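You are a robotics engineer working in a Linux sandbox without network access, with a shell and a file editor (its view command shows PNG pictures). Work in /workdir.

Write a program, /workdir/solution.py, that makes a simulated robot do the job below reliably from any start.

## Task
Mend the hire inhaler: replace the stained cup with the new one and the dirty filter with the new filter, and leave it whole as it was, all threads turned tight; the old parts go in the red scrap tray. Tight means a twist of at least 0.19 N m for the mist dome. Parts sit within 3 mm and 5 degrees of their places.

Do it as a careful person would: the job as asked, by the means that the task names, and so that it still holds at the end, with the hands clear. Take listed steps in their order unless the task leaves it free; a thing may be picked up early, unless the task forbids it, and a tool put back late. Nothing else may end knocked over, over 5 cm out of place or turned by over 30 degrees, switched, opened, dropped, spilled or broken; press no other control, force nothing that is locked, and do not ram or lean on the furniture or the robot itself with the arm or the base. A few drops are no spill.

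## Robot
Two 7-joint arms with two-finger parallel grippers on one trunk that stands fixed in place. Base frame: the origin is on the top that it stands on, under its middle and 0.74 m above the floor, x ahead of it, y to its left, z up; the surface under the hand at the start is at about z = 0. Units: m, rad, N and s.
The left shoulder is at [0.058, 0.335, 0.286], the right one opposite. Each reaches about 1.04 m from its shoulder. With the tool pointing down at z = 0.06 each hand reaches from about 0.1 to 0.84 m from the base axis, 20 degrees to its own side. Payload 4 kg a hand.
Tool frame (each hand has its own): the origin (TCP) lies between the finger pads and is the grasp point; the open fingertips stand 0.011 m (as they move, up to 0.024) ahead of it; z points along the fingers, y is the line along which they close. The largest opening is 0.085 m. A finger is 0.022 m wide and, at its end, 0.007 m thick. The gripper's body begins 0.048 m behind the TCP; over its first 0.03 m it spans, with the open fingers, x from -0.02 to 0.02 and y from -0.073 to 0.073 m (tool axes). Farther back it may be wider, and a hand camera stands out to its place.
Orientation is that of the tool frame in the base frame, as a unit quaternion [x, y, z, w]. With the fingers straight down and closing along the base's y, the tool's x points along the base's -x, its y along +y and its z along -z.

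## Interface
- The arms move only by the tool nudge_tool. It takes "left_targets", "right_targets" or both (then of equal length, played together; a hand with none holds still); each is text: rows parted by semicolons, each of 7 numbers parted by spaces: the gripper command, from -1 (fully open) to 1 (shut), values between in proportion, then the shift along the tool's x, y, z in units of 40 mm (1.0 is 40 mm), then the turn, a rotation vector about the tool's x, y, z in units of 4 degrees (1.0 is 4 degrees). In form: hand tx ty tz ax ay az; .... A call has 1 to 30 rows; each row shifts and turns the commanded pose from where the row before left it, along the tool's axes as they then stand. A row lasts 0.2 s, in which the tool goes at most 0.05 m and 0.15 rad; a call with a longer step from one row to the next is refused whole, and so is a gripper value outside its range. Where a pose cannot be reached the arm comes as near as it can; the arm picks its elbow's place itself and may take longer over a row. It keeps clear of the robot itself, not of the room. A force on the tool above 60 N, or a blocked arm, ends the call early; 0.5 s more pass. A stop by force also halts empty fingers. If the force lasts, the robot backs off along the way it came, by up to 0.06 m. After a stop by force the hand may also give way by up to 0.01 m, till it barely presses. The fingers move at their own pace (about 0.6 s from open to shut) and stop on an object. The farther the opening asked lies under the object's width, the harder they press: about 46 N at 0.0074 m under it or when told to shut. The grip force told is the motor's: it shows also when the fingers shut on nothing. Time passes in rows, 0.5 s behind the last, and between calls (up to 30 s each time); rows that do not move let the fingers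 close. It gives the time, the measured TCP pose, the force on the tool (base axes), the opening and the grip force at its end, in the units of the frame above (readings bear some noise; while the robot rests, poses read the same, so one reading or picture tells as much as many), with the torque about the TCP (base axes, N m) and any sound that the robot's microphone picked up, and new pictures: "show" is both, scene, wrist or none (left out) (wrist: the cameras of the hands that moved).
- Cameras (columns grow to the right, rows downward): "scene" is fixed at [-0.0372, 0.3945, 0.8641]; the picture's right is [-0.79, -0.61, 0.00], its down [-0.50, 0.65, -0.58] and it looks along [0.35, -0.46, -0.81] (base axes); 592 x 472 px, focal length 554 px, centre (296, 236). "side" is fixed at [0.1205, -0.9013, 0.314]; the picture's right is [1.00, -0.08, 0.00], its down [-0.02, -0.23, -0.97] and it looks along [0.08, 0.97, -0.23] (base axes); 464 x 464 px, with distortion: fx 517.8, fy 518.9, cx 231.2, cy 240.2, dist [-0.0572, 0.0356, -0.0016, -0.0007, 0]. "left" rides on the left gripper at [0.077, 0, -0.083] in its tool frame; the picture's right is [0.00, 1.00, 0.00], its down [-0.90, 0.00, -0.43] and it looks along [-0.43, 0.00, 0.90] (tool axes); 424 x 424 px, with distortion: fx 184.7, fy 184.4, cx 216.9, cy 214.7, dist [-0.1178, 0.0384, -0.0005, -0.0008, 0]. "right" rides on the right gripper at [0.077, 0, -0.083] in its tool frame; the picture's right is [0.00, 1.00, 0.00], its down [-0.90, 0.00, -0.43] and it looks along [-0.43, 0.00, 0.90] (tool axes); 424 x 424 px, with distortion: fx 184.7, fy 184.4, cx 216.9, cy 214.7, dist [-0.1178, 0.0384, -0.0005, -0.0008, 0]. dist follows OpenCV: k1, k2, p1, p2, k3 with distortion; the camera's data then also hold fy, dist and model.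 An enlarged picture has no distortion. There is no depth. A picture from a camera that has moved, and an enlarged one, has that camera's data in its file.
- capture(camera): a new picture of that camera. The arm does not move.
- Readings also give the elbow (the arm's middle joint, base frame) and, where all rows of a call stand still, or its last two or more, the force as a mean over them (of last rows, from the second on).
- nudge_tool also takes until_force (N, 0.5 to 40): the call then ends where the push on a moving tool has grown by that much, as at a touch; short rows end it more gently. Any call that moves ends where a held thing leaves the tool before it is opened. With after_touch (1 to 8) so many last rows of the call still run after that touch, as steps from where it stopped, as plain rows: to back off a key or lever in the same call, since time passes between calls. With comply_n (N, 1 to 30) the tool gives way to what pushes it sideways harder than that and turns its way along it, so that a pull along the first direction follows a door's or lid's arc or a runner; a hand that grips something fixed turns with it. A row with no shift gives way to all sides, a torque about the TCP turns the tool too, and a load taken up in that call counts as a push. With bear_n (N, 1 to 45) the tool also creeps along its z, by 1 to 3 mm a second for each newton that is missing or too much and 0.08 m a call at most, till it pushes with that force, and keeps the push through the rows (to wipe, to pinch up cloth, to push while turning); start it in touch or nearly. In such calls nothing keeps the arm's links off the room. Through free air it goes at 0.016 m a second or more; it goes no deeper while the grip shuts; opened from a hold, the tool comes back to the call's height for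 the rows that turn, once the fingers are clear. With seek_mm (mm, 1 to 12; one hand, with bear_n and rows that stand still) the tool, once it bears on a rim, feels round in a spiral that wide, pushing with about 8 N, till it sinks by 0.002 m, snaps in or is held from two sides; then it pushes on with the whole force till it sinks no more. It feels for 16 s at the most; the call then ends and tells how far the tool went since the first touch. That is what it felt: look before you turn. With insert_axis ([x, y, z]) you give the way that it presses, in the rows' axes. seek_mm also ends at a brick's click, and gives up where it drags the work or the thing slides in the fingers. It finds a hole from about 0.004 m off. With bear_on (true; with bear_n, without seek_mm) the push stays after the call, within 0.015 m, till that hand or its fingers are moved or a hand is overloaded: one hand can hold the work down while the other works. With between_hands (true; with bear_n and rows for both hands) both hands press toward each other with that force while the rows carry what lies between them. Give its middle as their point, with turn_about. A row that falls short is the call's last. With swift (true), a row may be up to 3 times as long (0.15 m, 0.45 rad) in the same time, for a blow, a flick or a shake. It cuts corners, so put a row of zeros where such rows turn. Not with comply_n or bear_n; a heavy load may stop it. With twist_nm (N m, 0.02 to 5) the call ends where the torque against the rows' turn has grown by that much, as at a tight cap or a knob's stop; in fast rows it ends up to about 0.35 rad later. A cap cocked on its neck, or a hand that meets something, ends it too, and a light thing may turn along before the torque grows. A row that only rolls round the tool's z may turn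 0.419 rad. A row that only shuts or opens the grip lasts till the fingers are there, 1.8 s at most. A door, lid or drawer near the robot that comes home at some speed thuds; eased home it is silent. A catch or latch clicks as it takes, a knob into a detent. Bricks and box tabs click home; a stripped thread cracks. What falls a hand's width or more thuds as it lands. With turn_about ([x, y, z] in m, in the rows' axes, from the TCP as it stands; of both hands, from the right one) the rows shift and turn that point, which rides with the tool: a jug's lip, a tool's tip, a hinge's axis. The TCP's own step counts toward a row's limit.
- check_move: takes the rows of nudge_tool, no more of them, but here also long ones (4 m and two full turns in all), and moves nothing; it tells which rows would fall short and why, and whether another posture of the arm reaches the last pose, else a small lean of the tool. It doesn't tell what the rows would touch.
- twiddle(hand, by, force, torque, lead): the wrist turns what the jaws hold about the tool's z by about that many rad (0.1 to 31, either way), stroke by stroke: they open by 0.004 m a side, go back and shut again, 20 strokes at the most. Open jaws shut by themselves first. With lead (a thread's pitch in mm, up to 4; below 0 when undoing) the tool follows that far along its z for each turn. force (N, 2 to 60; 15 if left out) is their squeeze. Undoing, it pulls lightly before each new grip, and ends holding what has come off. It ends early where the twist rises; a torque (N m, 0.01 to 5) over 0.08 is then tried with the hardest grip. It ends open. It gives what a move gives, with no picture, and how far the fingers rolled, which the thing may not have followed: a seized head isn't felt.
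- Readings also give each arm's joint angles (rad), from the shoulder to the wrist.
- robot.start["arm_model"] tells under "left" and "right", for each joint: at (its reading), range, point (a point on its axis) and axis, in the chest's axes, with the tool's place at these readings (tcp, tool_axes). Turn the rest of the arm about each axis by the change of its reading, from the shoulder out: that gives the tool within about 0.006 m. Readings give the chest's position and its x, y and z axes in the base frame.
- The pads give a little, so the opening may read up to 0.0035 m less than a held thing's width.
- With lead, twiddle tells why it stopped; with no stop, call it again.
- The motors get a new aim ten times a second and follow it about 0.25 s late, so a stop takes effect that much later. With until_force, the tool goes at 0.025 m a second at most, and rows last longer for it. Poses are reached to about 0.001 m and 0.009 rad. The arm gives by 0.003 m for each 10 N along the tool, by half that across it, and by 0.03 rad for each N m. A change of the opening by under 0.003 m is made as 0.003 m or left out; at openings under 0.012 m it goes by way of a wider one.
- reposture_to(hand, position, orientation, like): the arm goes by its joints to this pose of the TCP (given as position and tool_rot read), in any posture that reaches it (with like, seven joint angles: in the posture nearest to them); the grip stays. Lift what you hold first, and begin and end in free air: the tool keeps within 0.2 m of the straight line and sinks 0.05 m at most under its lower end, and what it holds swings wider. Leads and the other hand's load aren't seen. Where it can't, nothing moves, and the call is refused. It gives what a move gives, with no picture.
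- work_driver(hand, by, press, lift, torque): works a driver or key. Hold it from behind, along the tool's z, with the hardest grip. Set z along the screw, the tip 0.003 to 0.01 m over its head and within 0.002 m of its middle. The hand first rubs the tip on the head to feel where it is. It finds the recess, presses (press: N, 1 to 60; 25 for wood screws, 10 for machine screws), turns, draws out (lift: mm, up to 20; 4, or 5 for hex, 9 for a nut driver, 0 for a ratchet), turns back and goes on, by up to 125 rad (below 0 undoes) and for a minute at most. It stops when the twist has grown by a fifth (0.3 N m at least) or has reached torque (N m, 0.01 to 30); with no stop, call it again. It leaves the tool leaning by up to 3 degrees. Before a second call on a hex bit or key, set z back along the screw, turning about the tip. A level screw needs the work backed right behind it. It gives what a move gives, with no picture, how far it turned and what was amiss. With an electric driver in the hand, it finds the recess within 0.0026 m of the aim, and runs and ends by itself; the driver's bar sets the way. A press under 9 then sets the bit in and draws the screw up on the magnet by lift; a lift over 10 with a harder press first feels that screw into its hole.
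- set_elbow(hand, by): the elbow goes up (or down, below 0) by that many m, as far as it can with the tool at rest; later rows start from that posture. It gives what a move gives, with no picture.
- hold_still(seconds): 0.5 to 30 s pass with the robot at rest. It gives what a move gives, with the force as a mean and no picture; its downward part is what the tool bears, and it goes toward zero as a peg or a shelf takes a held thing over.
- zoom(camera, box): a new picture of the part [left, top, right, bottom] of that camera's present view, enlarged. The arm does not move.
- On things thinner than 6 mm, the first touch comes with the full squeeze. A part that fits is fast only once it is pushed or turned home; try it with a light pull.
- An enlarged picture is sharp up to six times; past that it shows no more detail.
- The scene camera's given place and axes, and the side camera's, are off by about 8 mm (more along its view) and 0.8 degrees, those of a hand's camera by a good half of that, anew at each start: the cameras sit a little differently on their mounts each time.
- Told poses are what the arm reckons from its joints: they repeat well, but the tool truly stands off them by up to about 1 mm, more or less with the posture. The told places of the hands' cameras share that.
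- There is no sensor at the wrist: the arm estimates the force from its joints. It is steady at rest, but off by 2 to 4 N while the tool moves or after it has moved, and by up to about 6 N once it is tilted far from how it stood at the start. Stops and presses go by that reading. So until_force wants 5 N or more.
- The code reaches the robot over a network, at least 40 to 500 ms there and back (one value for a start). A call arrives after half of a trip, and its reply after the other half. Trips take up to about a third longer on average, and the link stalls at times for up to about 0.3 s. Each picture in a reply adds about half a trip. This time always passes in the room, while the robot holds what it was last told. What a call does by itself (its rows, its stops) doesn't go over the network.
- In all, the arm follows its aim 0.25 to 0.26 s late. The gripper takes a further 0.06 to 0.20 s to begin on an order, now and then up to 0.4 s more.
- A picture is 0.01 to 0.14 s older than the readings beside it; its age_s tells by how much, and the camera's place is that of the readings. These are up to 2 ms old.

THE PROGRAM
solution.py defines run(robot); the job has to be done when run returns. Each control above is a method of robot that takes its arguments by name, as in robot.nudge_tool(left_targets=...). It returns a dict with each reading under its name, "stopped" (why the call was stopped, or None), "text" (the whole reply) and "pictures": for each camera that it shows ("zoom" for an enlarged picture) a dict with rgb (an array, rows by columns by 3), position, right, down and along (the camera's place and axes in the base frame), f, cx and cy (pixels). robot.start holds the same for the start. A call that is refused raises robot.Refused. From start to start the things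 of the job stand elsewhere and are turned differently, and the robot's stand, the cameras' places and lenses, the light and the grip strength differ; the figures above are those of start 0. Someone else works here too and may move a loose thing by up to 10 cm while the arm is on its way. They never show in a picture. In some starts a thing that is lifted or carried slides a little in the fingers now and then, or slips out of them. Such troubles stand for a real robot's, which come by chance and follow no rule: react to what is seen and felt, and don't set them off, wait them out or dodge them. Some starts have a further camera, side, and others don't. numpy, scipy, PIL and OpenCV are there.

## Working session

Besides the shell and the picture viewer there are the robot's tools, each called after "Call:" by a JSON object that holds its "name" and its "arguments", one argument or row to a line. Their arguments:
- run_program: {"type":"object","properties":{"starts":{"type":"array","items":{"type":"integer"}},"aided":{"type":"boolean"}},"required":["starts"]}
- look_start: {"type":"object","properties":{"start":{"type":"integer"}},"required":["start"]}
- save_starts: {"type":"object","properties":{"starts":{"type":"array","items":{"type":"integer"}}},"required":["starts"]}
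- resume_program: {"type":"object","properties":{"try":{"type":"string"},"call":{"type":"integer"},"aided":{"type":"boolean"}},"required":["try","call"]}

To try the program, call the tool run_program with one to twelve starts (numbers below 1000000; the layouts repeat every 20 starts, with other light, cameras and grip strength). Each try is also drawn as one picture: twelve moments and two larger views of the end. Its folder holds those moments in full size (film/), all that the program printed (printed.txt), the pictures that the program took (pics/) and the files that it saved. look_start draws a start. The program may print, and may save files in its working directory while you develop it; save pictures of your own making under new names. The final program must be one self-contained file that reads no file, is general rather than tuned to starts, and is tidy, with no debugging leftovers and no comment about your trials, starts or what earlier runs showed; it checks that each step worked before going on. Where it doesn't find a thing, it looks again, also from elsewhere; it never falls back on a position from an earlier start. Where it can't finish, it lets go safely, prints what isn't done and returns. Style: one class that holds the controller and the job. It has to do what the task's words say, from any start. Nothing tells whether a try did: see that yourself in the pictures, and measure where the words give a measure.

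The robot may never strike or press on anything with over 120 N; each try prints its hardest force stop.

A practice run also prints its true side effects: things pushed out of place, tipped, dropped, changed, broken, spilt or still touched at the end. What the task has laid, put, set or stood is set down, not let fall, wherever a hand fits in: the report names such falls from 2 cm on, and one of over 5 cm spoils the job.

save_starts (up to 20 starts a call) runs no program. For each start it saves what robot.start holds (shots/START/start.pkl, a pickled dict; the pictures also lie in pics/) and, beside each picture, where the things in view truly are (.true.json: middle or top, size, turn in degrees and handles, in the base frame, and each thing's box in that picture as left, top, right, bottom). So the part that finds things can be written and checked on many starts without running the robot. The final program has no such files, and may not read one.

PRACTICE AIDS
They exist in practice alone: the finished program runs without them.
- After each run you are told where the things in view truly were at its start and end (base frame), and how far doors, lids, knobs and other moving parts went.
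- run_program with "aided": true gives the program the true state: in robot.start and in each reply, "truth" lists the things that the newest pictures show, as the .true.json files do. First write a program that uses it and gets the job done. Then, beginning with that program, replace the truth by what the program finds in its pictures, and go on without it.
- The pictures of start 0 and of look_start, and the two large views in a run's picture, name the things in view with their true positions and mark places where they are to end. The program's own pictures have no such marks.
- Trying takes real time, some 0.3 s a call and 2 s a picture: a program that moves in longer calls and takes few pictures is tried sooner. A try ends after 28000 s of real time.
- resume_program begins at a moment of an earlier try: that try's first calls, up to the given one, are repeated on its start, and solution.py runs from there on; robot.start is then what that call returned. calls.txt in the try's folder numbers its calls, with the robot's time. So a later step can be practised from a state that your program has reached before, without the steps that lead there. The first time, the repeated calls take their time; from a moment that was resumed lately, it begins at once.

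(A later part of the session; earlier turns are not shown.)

```bash
cd /workdir; mkdir -p dev; cat > dev/truth.py <<'E'
import json,glob,pickle
def truth(i):
    d={}
    for f in sorted(glob.glob(f'/workdir/shots/{i}/pics/*.true.json')):
        for t in json.load(open(f))['things']:
            k=t['name']
            if k in d and d[k].get('centre')!=t.get('centre'):
                k=k+str(t.get('centre'))
            d[k]=t
    return d
def start(i): return pickle.load(open(f'/workdir/shots/{i}/start.pkl','rb'))
if __name__=='__main__':
    for i in range(20):
        s=start(i)
        print('==',i,s['left_position'],s['right_position'],s['chest position'],list(s['pictures']),s['pictures']['scene']['position'],s['pictures']['left']['f'],s['pictures']['left']['rgb'].shape)
        for k,t in sorted(truth(i).items()):
            print('  ',t['name'],t.get('centre',t.get('top')),t['size'],t['yaw'],t.get('foot_top_z'))
E
python3 dev/truth.py
python3 - <<'E'
import sys; sys.path.insert(0,'/workdir/dev')
from truth import *
import numpy as np,cv2
for j in range(0,20,6):
    ims=[cv2.resize(start(i)['pictures']['scene']['rgb'],(592,472)) if i<20 else np.zeros((472,592,3),np.uint8) for i in range(j,j+6)]
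    m=np.vstack([np.hstack(ims[:3]),np.hstack(ims[3:])])
    cv2.imwrite(f'/workdir/pics/scenes{j}.png',m[:,:,::-1])
E
```

```text
== 0 [0.4956, 0.2235, 0.2887] [0.4393, -0.1342, 0.3268] [-0.0001, 0.0, 0.2858] ['scene', 'right', 'left', 'side'] [-0.0372  0.3945  0.8641] 184.7 (424, 424, 3)
   filter cap [0.331, -0.041, 0.071] [0.034, 0.034, 0.031] -80.0 [0.055, 0.086]
   hire inhaler [0.315, 0.017, 0.037] [0.21, 0.13, 0.074] -80.0 [0.0, 0.074]
   leaflet [0.513, 0.137, 0.133] [0.42, 0.193, 0.265] -88.0 [0.0, 0.265]
   mist dome [0.312, 0.062, 0.09] [0.057, 0.057, 0.056] -80.0 [0.062, 0.118]
   mouthpiece [0.312, 0.062, 0.126] [0.029, 0.029, 0.04] -80.0 [0.106, 0.146]
   new cup [0.133, 0.054, 0.019] [0.036, 0.036, 0.038] 51.0 [0.0, 0.038]
   new filter [0.28, 0.274, 0.014] [0.017, 0.017, 0.028] -17.0 [0.0, 0.028]
   red scrap tray [0.246, -0.308, 0.004] [0.138, 0.098] -49.0 None
   scrap tray [0.246, -0.308, 0.014] [0.15, 0.11, 0.028] -49.0 [0.0, 0.028]
   sea salt spray box [0.524, 0.475, 0.075] [0.053, 0.038, 0.15] -84.0 [0.0, 0.15]
   sea salt spray box [0.503, 0.558, 0.075] [0.053, 0.038, 0.15] -77.0 [0.0, 0.15]
   stained cup [0.312, 0.062, 0.071] [0.036, 0.036, 0.038] -80.0 [0.052, 0.09]
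   wash bottle [0.66, -0.38, 0.105] [0.103, 0.074, 0.209] -105.0 [0.0, 0.209]
== 1 [0.4269, 0.3368, 0.3316] [0.3726, -0.0531, 0.3154] [0.0001, -0.0001, 0.2858] ['scene', 'right', 'left', 'side'] [-0.1314 -0.3691  0.9133] 184.7 (424, 424, 3)
   filter cap [0.331, 0.006, 0.071] [0.034, 0.034, 0.031] -90.0 [0.055, 0.086]
   hire inhaler [0.326, 0.066, 0.037] [0.21, 0.13, 0.074] -90.0 [0.0, 0.074]
   leaflet [0.561, 0.208, 0.133] [0.42, 0.193, 0.265] -92.0 [0.0, 0.265]
   mist dome [0.331, 0.111, 0.09] [0.057, 0.057, 0.056] -90.0 [0.062, 0.118]
   mouthpiece [0.331, 0.111, 0.126] [0.029, 0.029, 0.04] -90.0 [0.106, 0.146]
   new cup [0.159, 0.318, 0.019] [0.036, 0.036, 0.038] 54.0 [0.0, 0.038]
   new filter [0.35, 0.206, 0.014] [0.017, 0.017, 0.028] -47.0 [0.0, 0.028]
   red scrap tray [0.225, -0.201, 0.004] [0.138, 0.098] -58.0 None
   scrap tray [0.225, -0.201, 0.014] [0.15, 0.11, 0.028] -58.0 [0.0, 0.028]
   sea salt spray box [0.611, 0.482, 0.075] [0.053, 0.038, 0.15] -94.0 [0.0, 0.15]
   sea salt spray box [0.604, 0.567, 0.075] [0.053, 0.038, 0.15] -87.0 [0.0, 0.15]
   stained cup [0.331, 0.111, 0.071] [0.036, 0.036, 0.038] -90.0 [0.052, 0.09]
== 2 [0.423, 0.3416, 0.3545] [0.3742, -0.0362, 0.3156] [0.0001, -0.0001, 0.286] ['scene', 'right', 'left', 'side'] [0.8028 0.2998 0.7541] 184.7 (424, 424, 3)
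   filter cap [0.302, 0.005, 0.071] [0.034, 0.034, 0.031] -78.0 [0.055, 0.086]
   hire inhaler [0.285, 0.063, 0.037] [0.21, 0.13, 0.074] -78.0 [0.0, 0.074]
   leaflet [0.507, 0.169, 0.133] [0.42, 0.193, 0.265] -78.0 [0.0, 0.265]
   mist dome [0.281, 0.108, 0.09] [0.057, 0.057, 0.056] -78.0 [0.062, 0.118]
   mouthpiece [0.281, 0.108, 0.126] [0.029, 0.029, 0.04] -78.0 [0.106, 0.146]
   new cup [0.281, 0.27, 0.019] [0.036, 0.036, 0.038] 178.0 [0.0, 0.038]
   new filter [0.257, 0.325, 0.014] [0.017, 0.017, 0.028] 113.0 [0.0, 0.028]
   red scrap tray [0.196, -0.203, 0.004] [0.138, 0.098] -46.0 None
   scrap tray [0.196, -0.203, 0.014] [0.15, 0.11, 0.028] -46.0 [0.0, 0.028]
   sea salt spray box [0.483, 0.527, 0.075] [0.053, 0.038, 0.15] -82.0 [0.0, 0.15]
   sea salt spray box [0.46, 0.609, 0.075] [0.053, 0.038, 0.15] -75.0 [0.0, 0.15]
   stained cup [0.281, 0.108, 0.071] [0.036, 0.036, 0.038] -78.0 [0.052, 0.09]
== 3 [0.4684, 0.2761, 0.3289] [0.4434, -0.1221, 0.3244] [-0.0, -0.0, 0.2858] ['scene', 'right', 'left', 'side'] [-0.2116 -0.5369  0.7568] 184.7 (424, 424, 3)
   filter cap [0.206, -0.029, 0.071] [0.034, 0.034, 0.031] -91.0 [0.055, 0.086]
   hire inhaler [0.202, 0.031, 0.037] [0.21, 0.13, 0.074] -91.0 [0.0, 0.074]
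   leaflet [0.445, 0.069, 0.133] [0.42, 0.193, 0.265] -92.0 [0.0, 0.265]
   mist dome [0.207, 0.076, 0.09] [0.057, 0.057, 0.056] -91.0 [0.062, 0.118]
   mouthpiece [0.207, 0.076, 0.126] [0.029, 0.029, 0.04] -91.0 [0.106, 0.146]
   new cup [0.304, -0.007, 0.019] [0.036, 0.036, 0.038] 163.0 [0.0, 0.038]
   new filter [0.079, 0.227, 0.014] [0.017, 0.017, 0.028] 98.0 [0.0, 0.028]
   red scrap tray [0.209, -0.269, 0.004] [0.138, 0.098] -108.0 None
   scrap tray [0.209, -0.269, 0.014] [0.15, 0.11, 0.028] -108.0 [0.0, 0.028]
   sea salt spray box [0.495, 0.441, 0.075] [0.053, 0.038, 0.15] -95.0 [0.0, 0.15]
   sea salt spray box [0.49, 0.526, 0.075] [0.053, 0.038, 0.15] -88.0 [0.0, 0.15]
   stained cup [0.207, 0.076, 0.071] [0.036, 0.036, 0.038] -91.0 [0.052, 0.09]
   wash bottle [0.463, -0.424, 0.105] [0.103, 0.074, 0.209] -116.0 [0.0, 0.209]
== 4 [0.4676, 0.2766, 0.2981] [0.3606, -0.1067, 0.3763] [0.0, -0.0, 0.2859] ['scene', 'right', 'left', 'side'] [-0.0437  0.4102  0.784 ] 184.7 (424, 424, 3)
   filter cap [0.32, -0.004, 0.071] [0.034, 0.034, 0.031] -81.0 [0.055, 0.086]
   hire inhaler [0.306, 0.054, 0.037] [0.21, 0.13, 0.074] -81.0 [0.0, 0.074]
   leaflet [0.533, 0.15, 0.133] [0.42, 0.193, 0.265] -81.0 [0.0, 0.265]
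   mist dome [0.304, 0.099, 0.09] [0.057, 0.057, 0.056] -81.0 [0.062, 0.118]
   mouthpiece [0.304, 0.099, 0.126] [0.029, 0.029, 0.04] -81.0 [0.106, 0.146]
   new cup [0.409, 0.071, 0.019] [0.036, 0.036, 0.038] -156.0 [0.0, 0.038]
   new filter [0.156, 0.012, 0.014] [0.017, 0.017, 0.028] 79.0 [0.0, 0.028]
   red scrap tray [0.333, -0.277, 0.004] [0.138, 0.098] -114.0 None
   scrap tray [0.333, -0.277, 0.014] [0.15, 0.11, 0.028] -114.0 [0.0, 0.028]
   sea salt spray box [0.525, 0.508, 0.075] [0.053, 0.038, 0.15] -85.0 [0.0, 0.15]
   sea salt spray box [0.506, 0.591, 0.075] [0.053, 0.038, 0.15] -78.0 [0.0, 0.15]
   stained cup [0.304, 0.099, 0.071] [0.036, 0.036, 0.038] -81.0 [0.052, 0.09]
== 5 [0.4319, 0.4547, 0.2948] [0.3762, -0.0007, 0.304] [-0.0, 0.0001, 0.286] ['scene', 'right', 'left', 'side'] [-0.0662 -0.3962  0.8513] 184.7 (424, 424, 3)
   filter cap [0.344, 0.027, 0.071] [0.034, 0.034, 0.031] -85.0 [0.055, 0.086]
   hire inhaler [0.333, 0.086, 0.037] [0.21, 0.13, 0.074] -85.0 [0.0, 0.074]
   leaflet [0.538, 0.223, 0.133] [0.42, 0.193, 0.265] -85.0 [0.0, 0.265]
   mist dome [0.334, 0.131, 0.09] [0.057, 0.057, 0.056] -85.0 [0.062, 0.118]
   mouthpiece [0.334, 0.131, 0.126] [0.029, 0.029, 0.04] -85.0 [0.106, 0.146]
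   new cup [0.257, 0.345, 0.019] [0.036, 0.036, 0.038] -111.0 [0.0, 0.038]
   new filter [0.125, 0.191, 0.014] [0.017, 0.017, 0.028] 92.0 [0.0, 0.028]
   red scrap tray [0.198, -0.209, 0.004] [0.138, 0.098] -99.0 None
   scrap tray [0.198, -0.209, 0.014] [0.15, 0.11, 0.028] -99.0 [0.0, 0.028]
   sea salt spray box [0.581, 0.525, 0.075] [0.053, 0.038, 0.15] -89.0 [0.0, 0.15]
   sea salt spray box [0.567, 0.609, 0.075] [0.053, 0.038, 0.15] -82.0 [0.0, 0.15]
   stained cup [0.334, 0.131, 0.071] [0.036, 0.036, 0.038] -85.0 [0.052, 0.09]
== 6 [0.5355, 0.0908, 0.297] [0.3789, -0.2608, 0.3399] [-0.0, 0.0, 0.286] ['scene', 'right', 'left', 'side'] [ 0.8604 -0.3035  0.7033] 184.7 (424, 424, 3)
   filter cap [0.377, -0.138, 0.071] [0.034, 0.034, 0.031] -92.0 [0.055, 0.086]
   hire inhaler [0.373, -0.078, 0.037] [0.21, 0.13, 0.074] -92.0 [0.0, 0.074]
   leaflet [0.583, -0.069, 0.133] [0.42, 0.193, 0.265] -99.0 [0.0, 0.265]
   mist dome [0.38, -0.033, 0.09] [0.057, 0.057, 0.056] -92.0 [0.062, 0.118]
   mouthpiece [0.38, -0.033, 0.126] [0.029, 0.029, 0.04] -92.0 [0.106, 0.146]
   new cup [0.236, 0.03, 0.019] [0.036, 0.036, 0.038] -2.0 [0.0, 0.038]
   new filter [0.44, 0.249, 0.014] [0.017, 0.017, 0.028] -70.0 [0.0, 0.028]
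   red scrap tray [0.253, -0.3, 0.004] [0.138, 0.098] -89.0 None
   scrap tray [0.253, -0.3, 0.014] [0.15, 0.11, 0.028] -89.0 [0.0, 0.028]
   sea salt spray box [0.672, 0.328, 0.075] [0.053, 0.038, 0.15] -96.0 [0.0, 0.15]
   sea salt spray box [0.668, 0.414, 0.075] [0.053, 0.038, 0.15] -89.0 [0.0, 0.15]
   stained cup [0.38, -0.033, 0.071] [0.036, 0.036, 0.038] -92.0 [0.052, 0.09]
== 7 [0.4704, 0.2719, 0.3326] [0.4938, -0.2274, 0.2949] [-0.0, 0.0001, 0.2857] ['scene', 'right', 'left', 'side'] [-0.1715  0.3445  0.7152] 184.7 (424, 424, 3)
   filter cap [0.341, -0.028, 0.071] [0.034, 0.034, 0.031] -75.0 [0.055, 0.086]
   hire inhaler [0.32, 0.029, 0.037] [0.21, 0.13, 0.074] -75.0 [0.0, 0.074]
   leaflet [0.55, 0.07, 0.133] [0.42, 0.193, 0.265] -71.0 [0.0, 0.265]
   mist dome [0.314, 0.074, 0.09] [0.057, 0.057, 0.056] -75.0 [0.062, 0.118]
   mouthpiece [0.314, 0.074, 0.126] [0.029, 0.029, 0.04] -75.0 [0.106, 0.146]
   new cup [0.322, 0.211, 0.019] [0.036, 0.036, 0.038] 177.0 [0.0, 0.038]
   new filter [0.219, 0.026, 0.014] [0.017, 0.017, 0.028] -50.0 [0.0, 0.028]
   red scrap tray [0.37, -0.248, 0.004] [0.138, 0.098] -98.0 None
   scrap tray [0.37, -0.248, 0.014] [0.15, 0.11, 0.028] -98.0 [0.0, 0.028]
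   sea salt spray box [0.49, 0.503, 0.075] [0.053, 0.038, 0.15] -79.0 [0.0, 0.15]
   sea salt spray box [0.463, 0.584, 0.075] [0.053, 0.038, 0.15] -72.0 [0.0, 0.15]
   stained cup [0.314, 0.074, 0.071] [0.036, 0.036, 0.038] -75.0 [0.052, 0.09]
   wash bottle [0.697, -0.338, 0.105] [0.103, 0.074, 0.209] -100.0 [0.0, 0.209]
== 8 [0.4358, 0.4511, 0.3168] [0.3756, -0.0047, 0.295] [-0.0, 0.0001, 0.2858] ['scene', 'right', 'left', 'side'] [-0.2022 -0.3185  0.8884] 184.7 (424, 424, 3)
   filter cap [0.339, 0.012, 0.071] [0.034, 0.034, 0.031] -91.0 [0.055, 0.086]
   hire inhaler [0.336, 0.072, 0.037] [0.21, 0.13, 0.074] -91.0 [0.0, 0.074]
   leaflet [0.549, 0.167, 0.133] [0.42, 0.193, 0.265] -93.0 [0.0, 0.265]
   mist dome [0.341, 0.117, 0.09] [0.057, 0.057, 0.056] -91.0 [0.062, 0.118]
   mouthpiece [0.341, 0.117, 0.126] [0.029, 0.029, 0.04] -91.0 [0.106, 0.146]
   new cup [0.263, 0.368, 0.019] [0.036, 0.036, 0.038] -115.0 [0.0, 0.038]
   new filter [0.16, 0.307, 0.014] [0.017, 0.017, 0.028] -168.0 [0.0, 0.028]
   red scrap tray [0.358, -0.24, 0.004] [0.138, 0.098] -104.0 None
   scrap tray [0.358, -0.24, 0.014] [0.15, 0.11, 0.028] -104.0 [0.0, 0.028]
   sea salt spray box [0.63, 0.481, 0.075] [0.053, 0.038, 0.15] -95.0 [0.0, 0.15]
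   sea salt spray box [0.626, 0.566, 0.075] [0.053, 0.038, 0.15] -88.0 [0.0, 0.15]
   stained cup [0.341, 0.117, 0.071] [0.036, 0.036, 0.038] -91.0 [0.052, 0.09]
== 9 [0.375, 0.2675, 0.3947] [0.3629, -0.0998, 0.3413] [-0.0001, -0.0001, 0.2857] ['scene', 'right', 'left', 'side'] [-0.0402  0.4255  0.7947] 184.7 (424, 424, 3)
   filter cap [0.389, 0.007, 0.071] [0.034, 0.034, 0.031] -91.0 [0.055, 0.086]
   hire inhaler [0.385, 0.067, 0.037] [0.21, 0.13, 0.074] -91.0 [0.0, 0.074]
   leaflet [0.624, 0.124, 0.133] [0.42, 0.193, 0.265] -91.0 [0.0, 0.265]
   mist dome [0.39, 0.112, 0.09] [0.057, 0.057, 0.056] -91.0 [0.062, 0.118]
   mouthpiece [0.39, 0.112, 0.126] [0.029, 0.029, 0.04] -91.0 [0.106, 0.146]
   new cup [0.367, 0.222, 0.019] [0.036, 0.036, 0.038] -113.0 [0.0, 0.038]
   new filter [0.453, 0.241, 0.014] [0.017, 0.017, 0.028] -42.0 [0.0, 0.028]
   red scrap tray [0.395, -0.18, 0.004] [0.138, 0.098] -77.0 None
   scrap tray [0.395, -0.18, 0.014] [0.15, 0.11, 0.028] -77.0 [0.0, 0.028]
   stained cup [0.39, 0.112, 0.071] [0.036, 0.036, 0.038] -91.0 [0.052, 0.09]
== 10 [0.4554, 0.065, 0.3983] [0.3673, -0.2767, 0.3533] [-0.0, -0.0001, 0.2858] ['scene', 'right', 'left', 'side'] [-0.3925 -0.066   0.6946] 184.7 (424, 424, 3)
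   filter cap [0.295, -0.059, 0.071] [0.034, 0.034, 0.031] -45.0 [0.055, 0.086]
   hire inhaler [0.249, -0.02, 0.037] [0.21, 0.13, 0.074] -45.0 [0.0, 0.074]
   leaflet [0.36, 0.153, 0.133] [0.42, 0.193, 0.265] -39.0 [0.0, 0.265]
   mist dome [0.221, 0.015, 0.09] [0.057, 0.057, 0.056] -45.0 [0.062, 0.118]
   mouthpiece [0.221, 0.015, 0.126] [0.029, 0.029, 0.04] -45.0 [0.106, 0.146]
   new cup [0.063, 0.126, 0.019] [0.036, 0.036, 0.038] -2.0 [0.0, 0.038]
   new filter [0.078, -0.037, 0.014] [0.017, 0.017, 0.028] -16.0 [0.0, 0.028]
   red scrap tray [0.335, -0.337, 0.004] [0.138, 0.098] -10.0 None
   scrap tray [0.335, -0.337, 0.014] [0.15, 0.11, 0.028] -10.0 [0.0, 0.028]
   stained cup [0.221, 0.015, 0.071] [0.036, 0.036, 0.038] -45.0 [0.052, 0.09]
== 11 [0.3945, 0.2354, 0.3065] [0.3606, -0.1058, 0.3587] [-0.0, 0.0001, 0.2856] ['scene', 'right', 'left', 'side'] [0.0142 0.5049 0.7351] 184.7 (424, 424, 3)
   filter cap [0.386, 0.029, 0.071] [0.034, 0.034, 0.031] -86.0 [0.055, 0.086]
   hire inhaler [0.377, 0.089, 0.037] [0.21, 0.13, 0.074] -86.0 [0.0, 0.074]
   leaflet [0.615, 0.147, 0.133] [0.42, 0.193, 0.265] -86.0 [0.0, 0.265]
   mist dome [0.379, 0.134, 0.09] [0.057, 0.057, 0.056] -86.0 [0.062, 0.118]
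   mouthpiece [0.379, 0.134, 0.126] [0.029, 0.029, 0.04] -86.0 [0.106, 0.146]
   new cup [0.429, -0.056, 0.019] [0.036, 0.036, 0.038] -120.0 [0.0, 0.038]
   new filter [0.278, 0.151, 0.014] [0.017, 0.017, 0.028] -54.0 [0.0, 0.028]
   red scrap tray [0.442, -0.236, 0.004] [0.138, 0.098] -87.0 None
   scrap tray [0.442, -0.236, 0.014] [0.15, 0.11, 0.028] -87.0 [0.0, 0.028]
   sea salt spray box [0.635, 0.521, 0.075] [0.053, 0.038, 0.15] -90.0 [0.0, 0.15]
   stained cup [0.379, 0.134, 0.071] [0.036, 0.036, 0.038] -86.0 [0.052, 0.09]
== 12 [0.4792, 0.256, 0.3511] [0.4401, -0.133, 0.2975] [-0.0, 0.0, 0.2857] ['scene', 'right', 'left', 'side'] [-0.0448  0.3784  0.8838] 184.7 (424, 424, 3)
   filter cap [0.347, -0.039, 0.071] [0.034, 0.034, 0.031] -85.0 [0.055, 0.086]
   hire inhaler [0.337, 0.02, 0.037] [0.21, 0.13, 0.074] -85.0 [0.0, 0.074]
   leaflet [0.577, 0.074, 0.133] [0.42, 0.193, 0.265] -85.0 [0.0, 0.265]
   mist dome [0.338, 0.065, 0.09] [0.057, 0.057, 0.056] -85.0 [0.062, 0.118]
   mouthpiece [0.338, 0.065, 0.126] [0.029, 0.029, 0.04] -85.0 [0.106, 0.146]
   new cup [0.292, 0.18, 0.019] [0.036, 0.036, 0.038] 145.0 [0.0, 0.038]
   new filter [0.316, 0.29, 0.014] [0.017, 0.017, 0.028] 124.0 [0.0, 0.028]
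   red scrap tray [0.447, -0.257, 0.004] [0.138, 0.098] -62.0 None
   scrap tray [0.447, -0.257, 0.014] [0.15, 0.11, 0.028] -62.0 [0.0, 0.028]
   sea salt spray box [0.582, 0.46, 0.075] [0.053, 0.038, 0.15] -89.0 [0.0, 0.15]
   sea salt spray box [0.568, 0.544, 0.075] [0.053, 0.038, 0.15] -82.0 [0.0, 0.15]
   stained cup [0.338, 0.065, 0.071] [0.036, 0.036, 0.038] -85.0 [0.052, 0.09]
   wash bottle [0.648, -0.403, 0.105] [0.103, 0.074, 0.209] -110.0 [0.0, 0.209]
== 13 [0.4365, 0.3246, 0.3332] [0.4522, -0.082, 0.3427] [-0.0001, -0.0, 0.2858] ['scene', 'right', 'left', 'side'] [ 0.261  -0.6489  0.6748] 184.7 (424, 424, 3)
   filter cap [0.294, -0.011, 0.071] [0.034, 0.034, 0.031] -59.0 [0.055, 0.086]
   hire inhaler [0.259, 0.038, 0.037] [0.21, 0.13, 0.074] -59.0 [0.0, 0.074]
   leaflet [0.457, 0.133, 0.133] [0.42, 0.193, 0.265] -55.0 [0.0, 0.265]
   mist dome [0.24, 0.08, 0.09] [0.057, 0.057, 0.056] -59.0 [0.062, 0.118]
   mouthpiece [0.24, 0.08, 0.126] [0.029, 0.029, 0.04] -59.0 [0.106, 0.146]
   new cup [0.18, 0.309, 0.019] [0.036, 0.036, 0.038] -11.0 [0.0, 0.038]
   new filter [0.112, 0.179, 0.014] [0.017, 0.017, 0.028] -103.0 [0.0, 0.028]
   red scrap tray [0.253, -0.273, 0.004] [0.138, 0.098] -56.0 None
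   scrap tray [0.253, -0.273, 0.014] [0.15, 0.11, 0.028] -56.0 [0.0, 0.028]
   sea salt spray box [0.293, 0.541, 0.075] [0.053, 0.038, 0.15] -63.0 [0.0, 0.15]
   sea salt spray box [0.244, 0.611, 0.075] [0.053, 0.038, 0.15] -56.0 [0.0, 0.15]
   stained cup [0.24, 0.08, 0.071] [0.036, 0.036, 0.038] -59.0 [0.052, 0.09]
   wash bottle [0.721, -0.211, 0.105] [0.103, 0.074, 0.209] -84.0 [0.0, 0.209]
== 14 [0.4055, 0.2169, 0.308] [0.4211, -0.184, 0.3236] [-0.0002, 0.0, 0.2858] ['scene', 'right', 'left', 'side'] [0.2358 0.6211 0.716 ] 184.7 (424, 424, 3)
   filter cap [0.343, -0.052, 0.071] [0.034, 0.034, 0.031] -103.0 [0.055, 0.086]
   hire inhaler [0.352, 0.008, 0.037] [0.21, 0.13, 0.074] -103.0 [0.0, 0.074]
   leaflet [0.561, 0.082, 0.133] [0.42, 0.193, 0.265] -106.0 [0.0, 0.265]
   mist dome [0.367, 0.05, 0.09] [0.057, 0.057, 0.056] -103.0 [0.062, 0.118]
   mouthpiece [0.367, 0.05, 0.126] [0.029, 0.029, 0.04] -103.0 [0.106, 0.146]
   new cup [0.381, 0.245, 0.019] [0.036, 0.036, 0.038] 51.0 [0.0, 0.038]
   new filter [0.248, 0.101, 0.014] [0.017, 0.017, 0.028] 132.0 [0.0, 0.028]
   red scrap tray [0.198, -0.201, 0.004] [0.138, 0.098] -106.0 None
   scrap tray [0.198, -0.201, 0.014] [0.15, 0.11, 0.028] -106.0 [0.0, 0.028]
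   sea salt spray box [0.725, 0.346, 0.075] [0.053, 0.038, 0.15] -107.0 [0.0, 0.15]
   stained cup [0.367, 0.05, 0.071] [0.036, 0.036, 0.038] -103.0 [0.052, 0.09]
   wash bottle [0.511, -0.493, 0.105] [0.103, 0.074, 0.209] -128.0 [0.0, 0.209]
== 15 [0.3745, 0.2678, 0.3163] [0.3659, -0.0853, 0.3718] [-0.0001, -0.0003, 0.2858] ['scene', 'right', 'left', 'side'] [ 0.7015 -0.2067  0.8359] 184.7 (424, 424, 3)
   filter cap [0.383, 0.003, 0.071] [0.034, 0.034, 0.031] -91.0 [0.055, 0.086]
   hire inhaler [0.379, 0.063, 0.037] [0.21, 0.13, 0.074] -91.0 [0.0, 0.074]
   leaflet [0.598, 0.02, 0.133] [0.42, 0.193, 0.265] -90.0 [0.0, 0.265]
   mist dome [0.385, 0.108, 0.09] [0.057, 0.057, 0.056] -91.0 [0.062, 0.118]
   mouthpiece [0.385, 0.108, 0.126] [0.029, 0.029, 0.04] -91.0 [0.106, 0.146]
   new cup [0.323, 0.308, 0.019] [0.036, 0.036, 0.038] -41.0 [0.0, 0.038]
   new filter [0.399, 0.206, 0.014] [0.017, 0.017, 0.028] -85.0 [0.0, 0.028]
   red scrap tray [0.301, -0.193, 0.004] [0.138, 0.098] -109.0 None
   scrap tray [0.301, -0.193, 0.014] [0.15, 0.11, 0.028] -109.0 [0.0, 0.028]
   sea salt spray box [0.673, 0.473, 0.075] [0.053, 0.038, 0.15] -95.0 [0.0, 0.15]
   stained cup [0.385, 0.108, 0.071] [0.036, 0.036, 0.038] -91.0 [0.052, 0.09]
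== 16 [0.3701, 0.0681, 0.3926] [0.4698, -0.274, 0.3466] [-0.0, -0.0, 0.2858] ['scene', 'right', 'left', 'side'] [ 0.2189 -0.7429  0.6399] 184.7 (424, 424, 3)
   filter cap [0.415, -0.163, 0.071] [0.034, 0.034, 0.031] -83.0 [0.055, 0.086]
   hire inhaler [0.402, -0.104, 0.037] [0.21, 0.13, 0.074] -83.0 [0.0, 0.074]
   leaflet [0.604, 0.036, 0.133] [0.42, 0.193, 0.265] -76.0 [0.0, 0.265]
   mist dome [0.401, -0.059, 0.09] [0.057, 0.057, 0.056] -83.0 [0.062, 0.118]
   mouthpiece [0.401, -0.059, 0.126] [0.029, 0.029, 0.04] -83.0 [0.106, 0.146]
   new cup [0.304, 0.248, 0.019] [0.036, 0.036, 0.038] -126.0 [0.0, 0.038]
   new filter [0.236, 0.146, 0.014] [0.017, 0.017, 0.028] 84.0 [0.0, 0.028]
   red scrap tray [0.285, -0.321, 0.004] [0.138, 0.098] -81.0 None
   scrap tray [0.285, -0.321, 0.014] [0.15, 0.11, 0.028] -81.0 [0.0, 0.028]
   stained cup [0.401, -0.059, 0.071] [0.036, 0.036, 0.038] -83.0 [0.052, 0.09]
== 17 [0.4705, 0.4057, 0.3546] [0.3758, -0.0192, 0.3479] [-0.0001, 0.0, 0.2855] ['scene', 'right', 'left', 'side'] [0.1198 0.7079 0.7282] 184.7 (424, 424, 3)
   filter cap [0.329, 0.045, 0.071] [0.034, 0.034, 0.031] -83.0 [0.055, 0.086]
   hire inhaler [0.316, 0.104, 0.037] [0.21, 0.13, 0.074] -83.0 [0.0, 0.074]
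   leaflet [0.559, 0.13, 0.133] [0.42, 0.193, 0.265] -83.0 [0.0, 0.265]
   mist dome [0.316, 0.149, 0.09] [0.057, 0.057, 0.056] -83.0 [0.062, 0.118]
   mouthpiece [0.316, 0.149, 0.126] [0.029, 0.029, 0.04] -83.0 [0.106, 0.146]
   new cup [0.318, 0.281, 0.019] [0.036, 0.036, 0.038] -149.0 [0.0, 0.038]
   new filter [0.4, 0.254, 0.014] [0.017, 0.017, 0.028] 51.0 [0.0, 0.028]
   red scrap tray [0.297, -0.204, 0.004] [0.138, 0.098] -115.0 None
   scrap tray [0.297, -0.204, 0.014] [0.15, 0.11, 0.028] -115.0 [0.0, 0.028]
   sea salt spray box [0.548, 0.551, 0.075] [0.053, 0.038, 0.15] -87.0 [0.0, 0.15]
   sea salt spray box [0.531, 0.635, 0.075] [0.053, 0.038, 0.15] -80.0 [0.0, 0.15]
   stained cup [0.316, 0.149, 0.071] [0.036, 0.036, 0.038] -83.0 [0.052, 0.09]
== 18 [0.466, 0.2802, 0.3013] [0.4257, -0.1735, 0.3196] [-0.0001, -0.0002, 0.2857] ['scene', 'right', 'left', 'side'] [ 0.1886 -0.7929  0.6693] 184.7 (424, 424, 3)
   filter cap [0.318, -0.048, 0.071] [0.034, 0.034, 0.031] -77.0 [0.055, 0.086]
   hire inhaler [0.299, 0.009, 0.037] [0.21, 0.13, 0.074] -77.0 [0.0, 0.074]
   leaflet [0.505, 0.11, 0.133] [0.42, 0.193, 0.265] -76.0 [0.0, 0.265]
   mist dome [0.293, 0.054, 0.09] [0.057, 0.057, 0.056] -77.0 [0.062, 0.118]
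   mouthpiece [0.293, 0.054, 0.126] [0.029, 0.029, 0.04] -77.0 [0.106, 0.146]
   new cup [0.104, 0.084, 0.019] [0.036, 0.036, 0.038] -69.0 [0.0, 0.038]
   new filter [0.237, 0.229, 0.014] [0.017, 0.017, 0.028] -169.0 [0.0, 0.028]
   red scrap tray [0.436, -0.227, 0.004] [0.138, 0.098] -75.0 None
   scrap tray [0.436, -0.227, 0.014] [0.15, 0.11, 0.028] -75.0 [0.0, 0.028]
   sea salt spray box [0.481, 0.479, 0.075] [0.053, 0.038, 0.15] -81.0 [0.0, 0.15]
   sea salt spray box [0.455, 0.56, 0.075] [0.053, 0.038, 0.15] -74.0 [0.0, 0.15]
   stained cup [0.293, 0.054, 0.071] [0.036, 0.036, 0.038] -77.0 [0.052, 0.09]
   wash bottle [0.666, -0.367, 0.105] [0.103, 0.074, 0.209] -102.0 [0.0, 0.209]
== 19 [0.3641, 0.0945, 0.3795] [0.4695, -0.2743, 0.3048] [0.0002, 0.0001, 0.2857] ['scene', 'right', 'left', 'side'] [ 0.0291 -0.4768  0.844 ] 184.7 (424, 424, 3)
   filter cap [0.394, -0.14, 0.071] [0.034, 0.034, 0.031] -90.0 [0.055, 0.086]
   hire inhaler [0.389, -0.08, 0.037] [0.21, 0.13, 0.074] -90.0 [0.0, 0.074]
   leaflet [0.577, 0.05, 0.133] [0.42, 0.193, 0.265] -88.0 [0.0, 0.265]
   mist dome [0.395, -0.035, 0.09] [0.057, 0.057, 0.056] -90.0 [0.062, 0.118]
   mouthpiece [0.395, -0.035, 0.126] [0.029, 0.029, 0.04] -90.0 [0.106, 0.146]
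   new cup [0.324, 0.218, 0.019] [0.036, 0.036, 0.038] -11.0 [0.0, 0.038]
   new filter [0.353, 0.058, 0.014] [0.017, 0.017, 0.028] 44.0 [0.0, 0.028]
   red scrap tray [0.307, -0.306, 0.004] [0.138, 0.098] -92.0 None
   scrap tray [0.307, -0.306, 0.014] [0.15, 0.11, 0.028] -92.0 [0.0, 0.028]
   stained cup [0.395, -0.035, 0.071] [0.036, 0.036, 0.038] -90.0 [0.052, 0.09]
   wash bottle [0.655, -0.533, 0.105] [0.103, 0.074, 0.209] -115.0 [0.0, 0.209]
```

View /workdir/pics/scenes0.png

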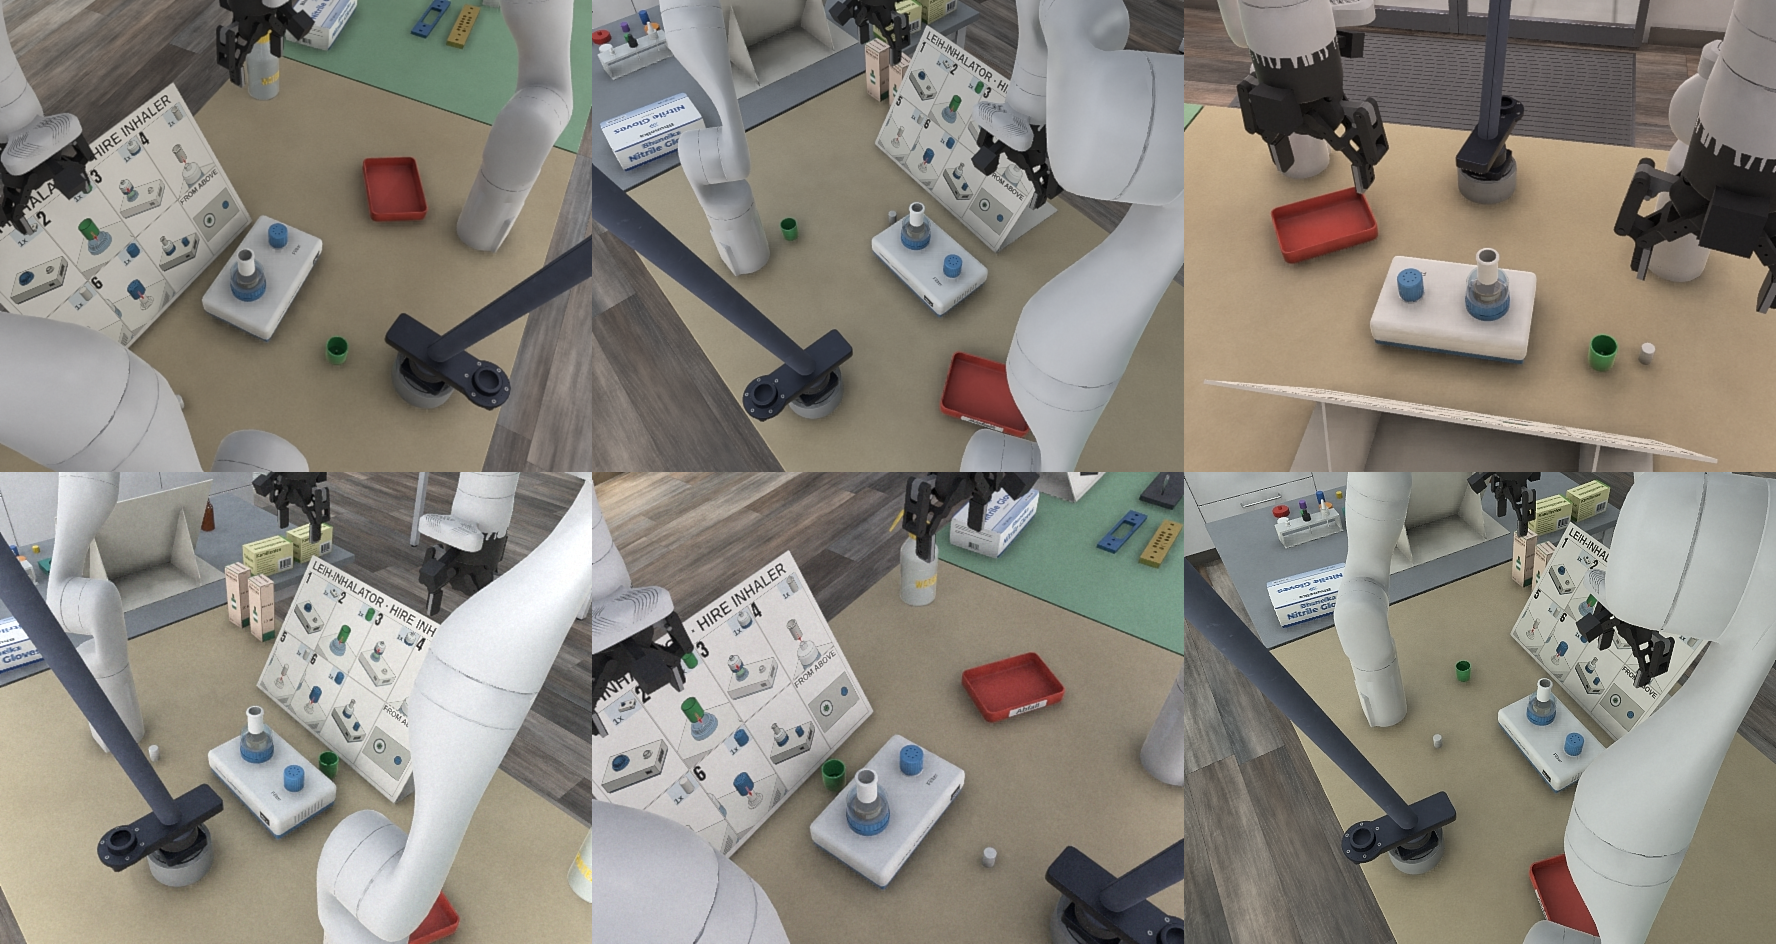

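```bash
cd /workdir; cat > solution.py <<'E'
import numpy as np, cv2
def run(robot):
    print(robot.start.get('truth'))
    print([a for a in dir(robot) if not a.startswith('_')])
    for box in [[240,50,480,290],[260,80,380,200],[330,120,450,240],[250,160,370,280],[330,210,450,330],[200,220,350,370],[225,225,295,295],[270,265,350,345],[130,260,180,310]]:
        r=robot.zoom(camera='scene',box=box)
        p=r['pictures']['zoom']
        print({a:(b if a!='rgb' else b.shape) for a,b in p.items()})
    print(r['text'])
    print(r.keys())
E
```

```text
(no output)
```

Call:
{"name": "run_program", "arguments": {
  "starts": [3],
  "aided": true
}}

```text
start 3: the program ran to its end; ended at 3 s after 9 calls; force stops 0; side effects: none; picture: runs/002_start3/film.png
truly, at the start (base frame, m): new cup middle [0.304, -0.007, 0.019], turned 163.0 degrees; new filter middle [0.079, 0.227, 0.014], turned 98.0 degrees; mist dome middle [0.207, 0.076, 0.09], turned -91.0 degrees; mouthpiece middle [0.207, 0.076, 0.126], turned -91.0 degrees; filter cap middle [0.206, -0.029, 0.071], turned -91.0 degrees; stained cup middle [0.207, 0.076, 0.071], turned -91.0 degrees; red scrap tray top [0.209, -0.269, 0.004], turned -108.0 degrees; sea salt spray box middle [0.495, 0.441, 0.075], turned -95.0 degrees; leaflet middle [0.445, 0.069, 0.133], turned -92.0 degrees; sea salt spray box middle [0.49, 0.526, 0.075], turned -88.0 degrees; wash bottle middle [0.463, -0.424, 0.105], turned -116.0 degrees; hire inhaler middle [0.202, 0.031, 0.037], turned -91.0 degrees; scrap tray middle [0.209, -0.269, 0.014], turned -108.0 degrees
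truly, at the end (base frame, m): new cup middle [0.304, -0.007, 0.019], turned 163.0 degrees; new filter middle [0.079, 0.227, 0.014], turned 98.0 degrees; mist dome middle [0.207, 0.076, 0.09], turned -91.0 degrees; mouthpiece middle [0.207, 0.076, 0.126], turned -91.0 degrees; filter cap middle [0.206, -0.029, 0.071], turned -91.0 degrees; stained cup middle [0.207, 0.076, 0.071], turned -91.0 degrees; red scrap tray top [0.209, -0.269, 0.004], turned -108.0 degrees; sea salt spray box middle [0.495, 0.441, 0.075], turned -95.0 degrees; leaflet middle [0.445, 0.069, 0.133], turned -92.0 degrees; sea salt spray box middle [0.49, 0.526, 0.075], turned -88.0 degrees; wash bottle middle [0.463, -0.424, 0.105], turned -116.0 degrees; hire inhaler middle [0.202, 0.031, 0.037], turned -91.0 degrees; scrap tray middle [0.209, -0.269, 0.014], turned -108.0 degrees
z': [0.0, 0.028]}]
['Refused', 'start']
{'position': array([-0.2116, -0.5369,  0.7568]), 'right': array([ 0.765, -0.644,  0.   ]), 'down': array([-0.4172, -0.4956, -0.7618]), 'along': array([ 0.4906,  0.5828, -0.6478]), 'f': 1128.3, 'cx': 170.1, 'cy': 365.8, 'age_s': 0.033, 'rgb': (472, 592, 3)}
{'position': array([-0.2116, -0.5369,  0.7568]), 'right': array([ 0.765, -0.644,  0.   ]), 'down': array([-0.4172, -0.4956, -0.7618]), 'along': array([ 0.4906,  0.5828, -0.6478]), 'f': 2256.7, 'cx': 201.6, 'cy': 613.6, 'age_s': 0.014, 'rgb': (472, 592, 3)}
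{'position': array([-0.2116, -0.5369,  0.7568]), 'right': array([ 0.765, -0.644,  0.   ]), 'down': array([-0.4172, -0.4956, -0.7618]), 'along': array([ 0.4906,  0.5828, -0.6478]), 'f': 2256.7, 'cx': -73.7, 'cy': 456.3, 'age_s': 0.041, 'rgb': (472, 592, 3)}
{'position': array([-0.2116, -0.5369,  0.7568]), 'right': array([ 0.765, -0.644,  0.   ]), 'down': array([-0.4172, -0.4956, -0.7618]), 'along': array([ 0.4906,  0.5828, -0.6478]), 'f': 2256.7, 'cx': 240.9, 'cy': 298.9, 'age_s': 0.034, 'rgb': (472, 592, 3)}
{'position': array([-0.2116, -0.5369,  0.7568]), 'right': array([ 0.765, -0.644,  0.   ]), 'down': array([-0.4172, -0.4956, -0.7618]), 'along': array([ 0.4906,  0.5828, -0.6478]), 'f': 2256.7, 'cx': -73.7, 'cy': 102.3, 'age_s': 0.045, 'rgb': (472, 592, 3)}
{'position': array([-0.2116, -0.5369,  0.7568]), 'right': array([ 0.765, -0.644,  0.   ]), 'down': array([-0.4172, -0.4956, -0.7618]), 'along': array([ 0.4906,  0.5828, -0.6478]), 'f': 1805.3, 'cx': 362.1, 'cy': 50.3, 'age_s': 0.029, 'rgb': (472, 592, 3)}
{'position': array([-0.2116, -0.5369,  0.7568]), 'right': array([ 0.765, -0.644,  0.   ]), 'down': array([-0.4172, -0.4956, -0.7618]), 'along': array([ 0.4906,  0.5828, -0.6478]), 'f': 3868.6, 'cx': 538.7, 'cy': 74.2, 'age_s': 0.042, 'rgb': (472, 592, 3)}
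{'position': array([-0.2116, -0.5369,  0.7568]), 'right': array([ 0.765, -0.644,  0.   ]), 'down': array([-0.4172, -0.4956, -0.7618]), 'along': array([ 0.4906,  0.5828, -0.6478]), 'f': 3385.0, 'cx': 213.4, 'cy': -171.1, 'age_s': 0.026, 'rgb': (472, 592, 3)}
{'position': array([-0.2116, -0.5369,  0.7568]), 'right': array([ 0.765, -0.644,  0.   ]), 'down': array([-0.4172, -0.4956, -0.7618]), 'along': array([ 0.4906,  0.5828, -0.6478]), 'f': 5416.0, 'cx': 1627.0, 'cy': -226.6, 'age_s': 0.02, 'rgb': (472, 592, 3)}
9.44 times; it has an f, cx and cy of its own
dict_keys(['stopped', 'text', '9.44 times; it has an f, cx and cy of its own', 'truth', 'pictures'])
```

```bash
cd /workdir; ls runs/002_start3 runs/002_start3/pics; head -c 2500 runs/002_start3/printed.txt; cat runs/002_start3/calls.txt
cat > dev/mont.py <<'E'
import sys,cv2,numpy as np
def mont(files,out,cols=3,size=None):
    ims=[cv2.imread(f) if isinstance(f,str) else f for f in files]
    if size: ims=[cv2.resize(i,None,fx=size/i.shape[1],fy=size/i.shape[1],interpolation=cv2.INTER_CUBIC if size>i.shape[1] else cv2.INTER_AREA) for i in ims]
    h=max(i.shape[0] for i in ims); w=max(i.shape[1] for i in ims)
    rows=(len(ims)+cols-1)//cols
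    m=np.zeros((rows*h,cols*w,3),np.uint8)
    for k,i in enumerate(ims):
        m[k//cols*h:k//cols*h+i.shape[0],k%cols*w:k%cols*w+i.shape[1]]=i
        if isinstance(files[k],str): cv2.putText(m,files[k].split('/')[-1][:-4],(k%cols*w+3,k//cols*h+12),0,0.4,(0,255,255),1)
    cv2.imwrite(out,m)
if __name__=='__main__':
    mont(sys.argv[4:],sys.argv[1],int(sys.argv[2]),int(sys.argv[3]) or None)
E
python3 dev/mont.py pics/m1.png 3 0 runs/002_start3/pics/*zoom*.png
```

```text
runs/002_start3:
calls.txt
film
film.png
pics
printed.txt
solution.py

runs/002_start3/pics:
000_left.json
000_left.png
000_right.json
000_right.png
000_scene.json
000_scene.png
000_side.json
000_side.png
001_zoom.json
001_zoom.png
002_zoom.json
002_zoom.png
003_zoom.json
003_zoom.png
004_zoom.json
004_zoom.png
005_zoom.json
005_zoom.png
006_zoom.json
006_zoom.png
007_zoom.json
007_zoom.png
008_zoom.json
008_zoom.png
009_zoom.json
009_zoom.png
[{'name': 'new cup', 'centre': [0.304, -0.007, 0.019], 'size': [0.036, 0.036, 0.038], 'yaw': 163.0, 'tilt': 0, 'foot_top_z': [0.0, 0.038]}, {'name': 'new filter', 'centre': [0.079, 0.227, 0.014], 'size': [0.017, 0.017, 0.028], 'yaw': 98.0, 'tilt': 0, 'foot_top_z': [0.0, 0.028]}, {'name': 'mist dome', 'centre': [0.207, 0.076, 0.09], 'size': [0.057, 0.057, 0.056], 'yaw': -91.0, 'tilt': 0, 'foot_top_z': [0.062, 0.118]}, {'name': 'mouthpiece', 'centre': [0.207, 0.076, 0.126], 'size': [0.029, 0.029, 0.04], 'yaw': -91.0, 'tilt': 0, 'foot_top_z': [0.106, 0.146]}, {'name': 'filter cap', 'centre': [0.206, -0.029, 0.071], 'size': [0.034, 0.034, 0.031], 'yaw': -91.0, 'tilt': 0, 'foot_top_z': [0.055, 0.086]}, {'name': 'stained cup', 'centre': [0.207, 0.076, 0.071], 'size': [0.036, 0.036, 0.038], 'yaw': -91.0, 'tilt': 0, 'foot_top_z': [0.052, 0.09]}, {'name': 'red scrap tray',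 'top': [0.209, -0.269, 0.004], 'size': [0.138, 0.098], 'yaw': -108.0}, {'name': 'sea salt spray box', 'centre': [0.495, 0.441, 0.075], 'size': [0.053, 0.038, 0.15], 'yaw': -95.0, 'tilt': 0, 'foot_top_z': [0.0, 0.15]}, {'name': 'leaflet', 'centre': [0.445, 0.069, 0.133], 'size': [0.42, 0.193, 0.265], 'yaw': -92.0, 'tilt': 0, 'foot_top_z': [0.0, 0.265]}, {'name': 'sea salt spray box', 'centre': [0.49, 0.526, 0.075], 'size': [0.053, 0.038, 0.15], 'yaw': -88.0, 'tilt': 0, 'foot_top_z': [0.0, 0.15]}, {'name': 'wash bottle', 'centre': [0.463, -0.424, 0.105], 'size': [0.103, 0.074, 0.209], 'yaw': -116.0, 'tilt': 0, 'foot_top_z': [0.0, 0.209]}, {'name': 'hire inhaler', 'centre': [0.202, 0.031, 0.037], 'size': [0.21, 0.13, 0.074], 'yaw': -91.0, 'tilt': 0, 'foot_top_z': [0.0, 0.074]}, {'name': 'scrap tray', 'centre': [0.209, -0.269, 0.014], 'size': [0.15, 0.11, 0.028], 'yaw': -108.0, 'tilt': 0, 'foot_top_z': [0.0, 0.028]}]
['Refused', 'start']
{'position': array([-0.2116, -0.5369,  0.7568]), 'right': array([ 0.765, -0.644,  0.   ]), 'down': array([-0.4172, -0.4956, -0.7618]), 'along': array([ 0.4906,  0.5828, -0.6478]), 'f': 1128.3, 'cx': 170.1, 'cy': 365.8, 'age_s': 0.033, 'rgb': (472, 592, 3)}
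{'position': array([-0.2116, -0.5369,  0.7568]), 'right': array([ 0.765, -0.644,  0.   ]), 'down': array([-0.4172, -0.4956, -0.7618]), 'along': array([ 0.4906,  0.5828, -0.6478]), 'f': 2256.7, 'cx': 201.6, 'cy': 613.6, 'age_s': 0.014, 'rgb': (472, 592, 3)}
{'position': array([-0.2116, -0.5369,  0.7568]), 'right': array([ 0.765, -0.644,  0.   ]), 'down': array([-0.4172, -0.4956, -0.7618]), 'along': array([ 0.4906,  1 0.1 s zoom
2 0.5 s zoom
3 0.9 s zoom
4 1.2 s zoom
5 1.7 s zoom
6 2.0 s zoom
7 2.4 s zoom
8 2.7 s zoom
9 3.1 s zoom
```

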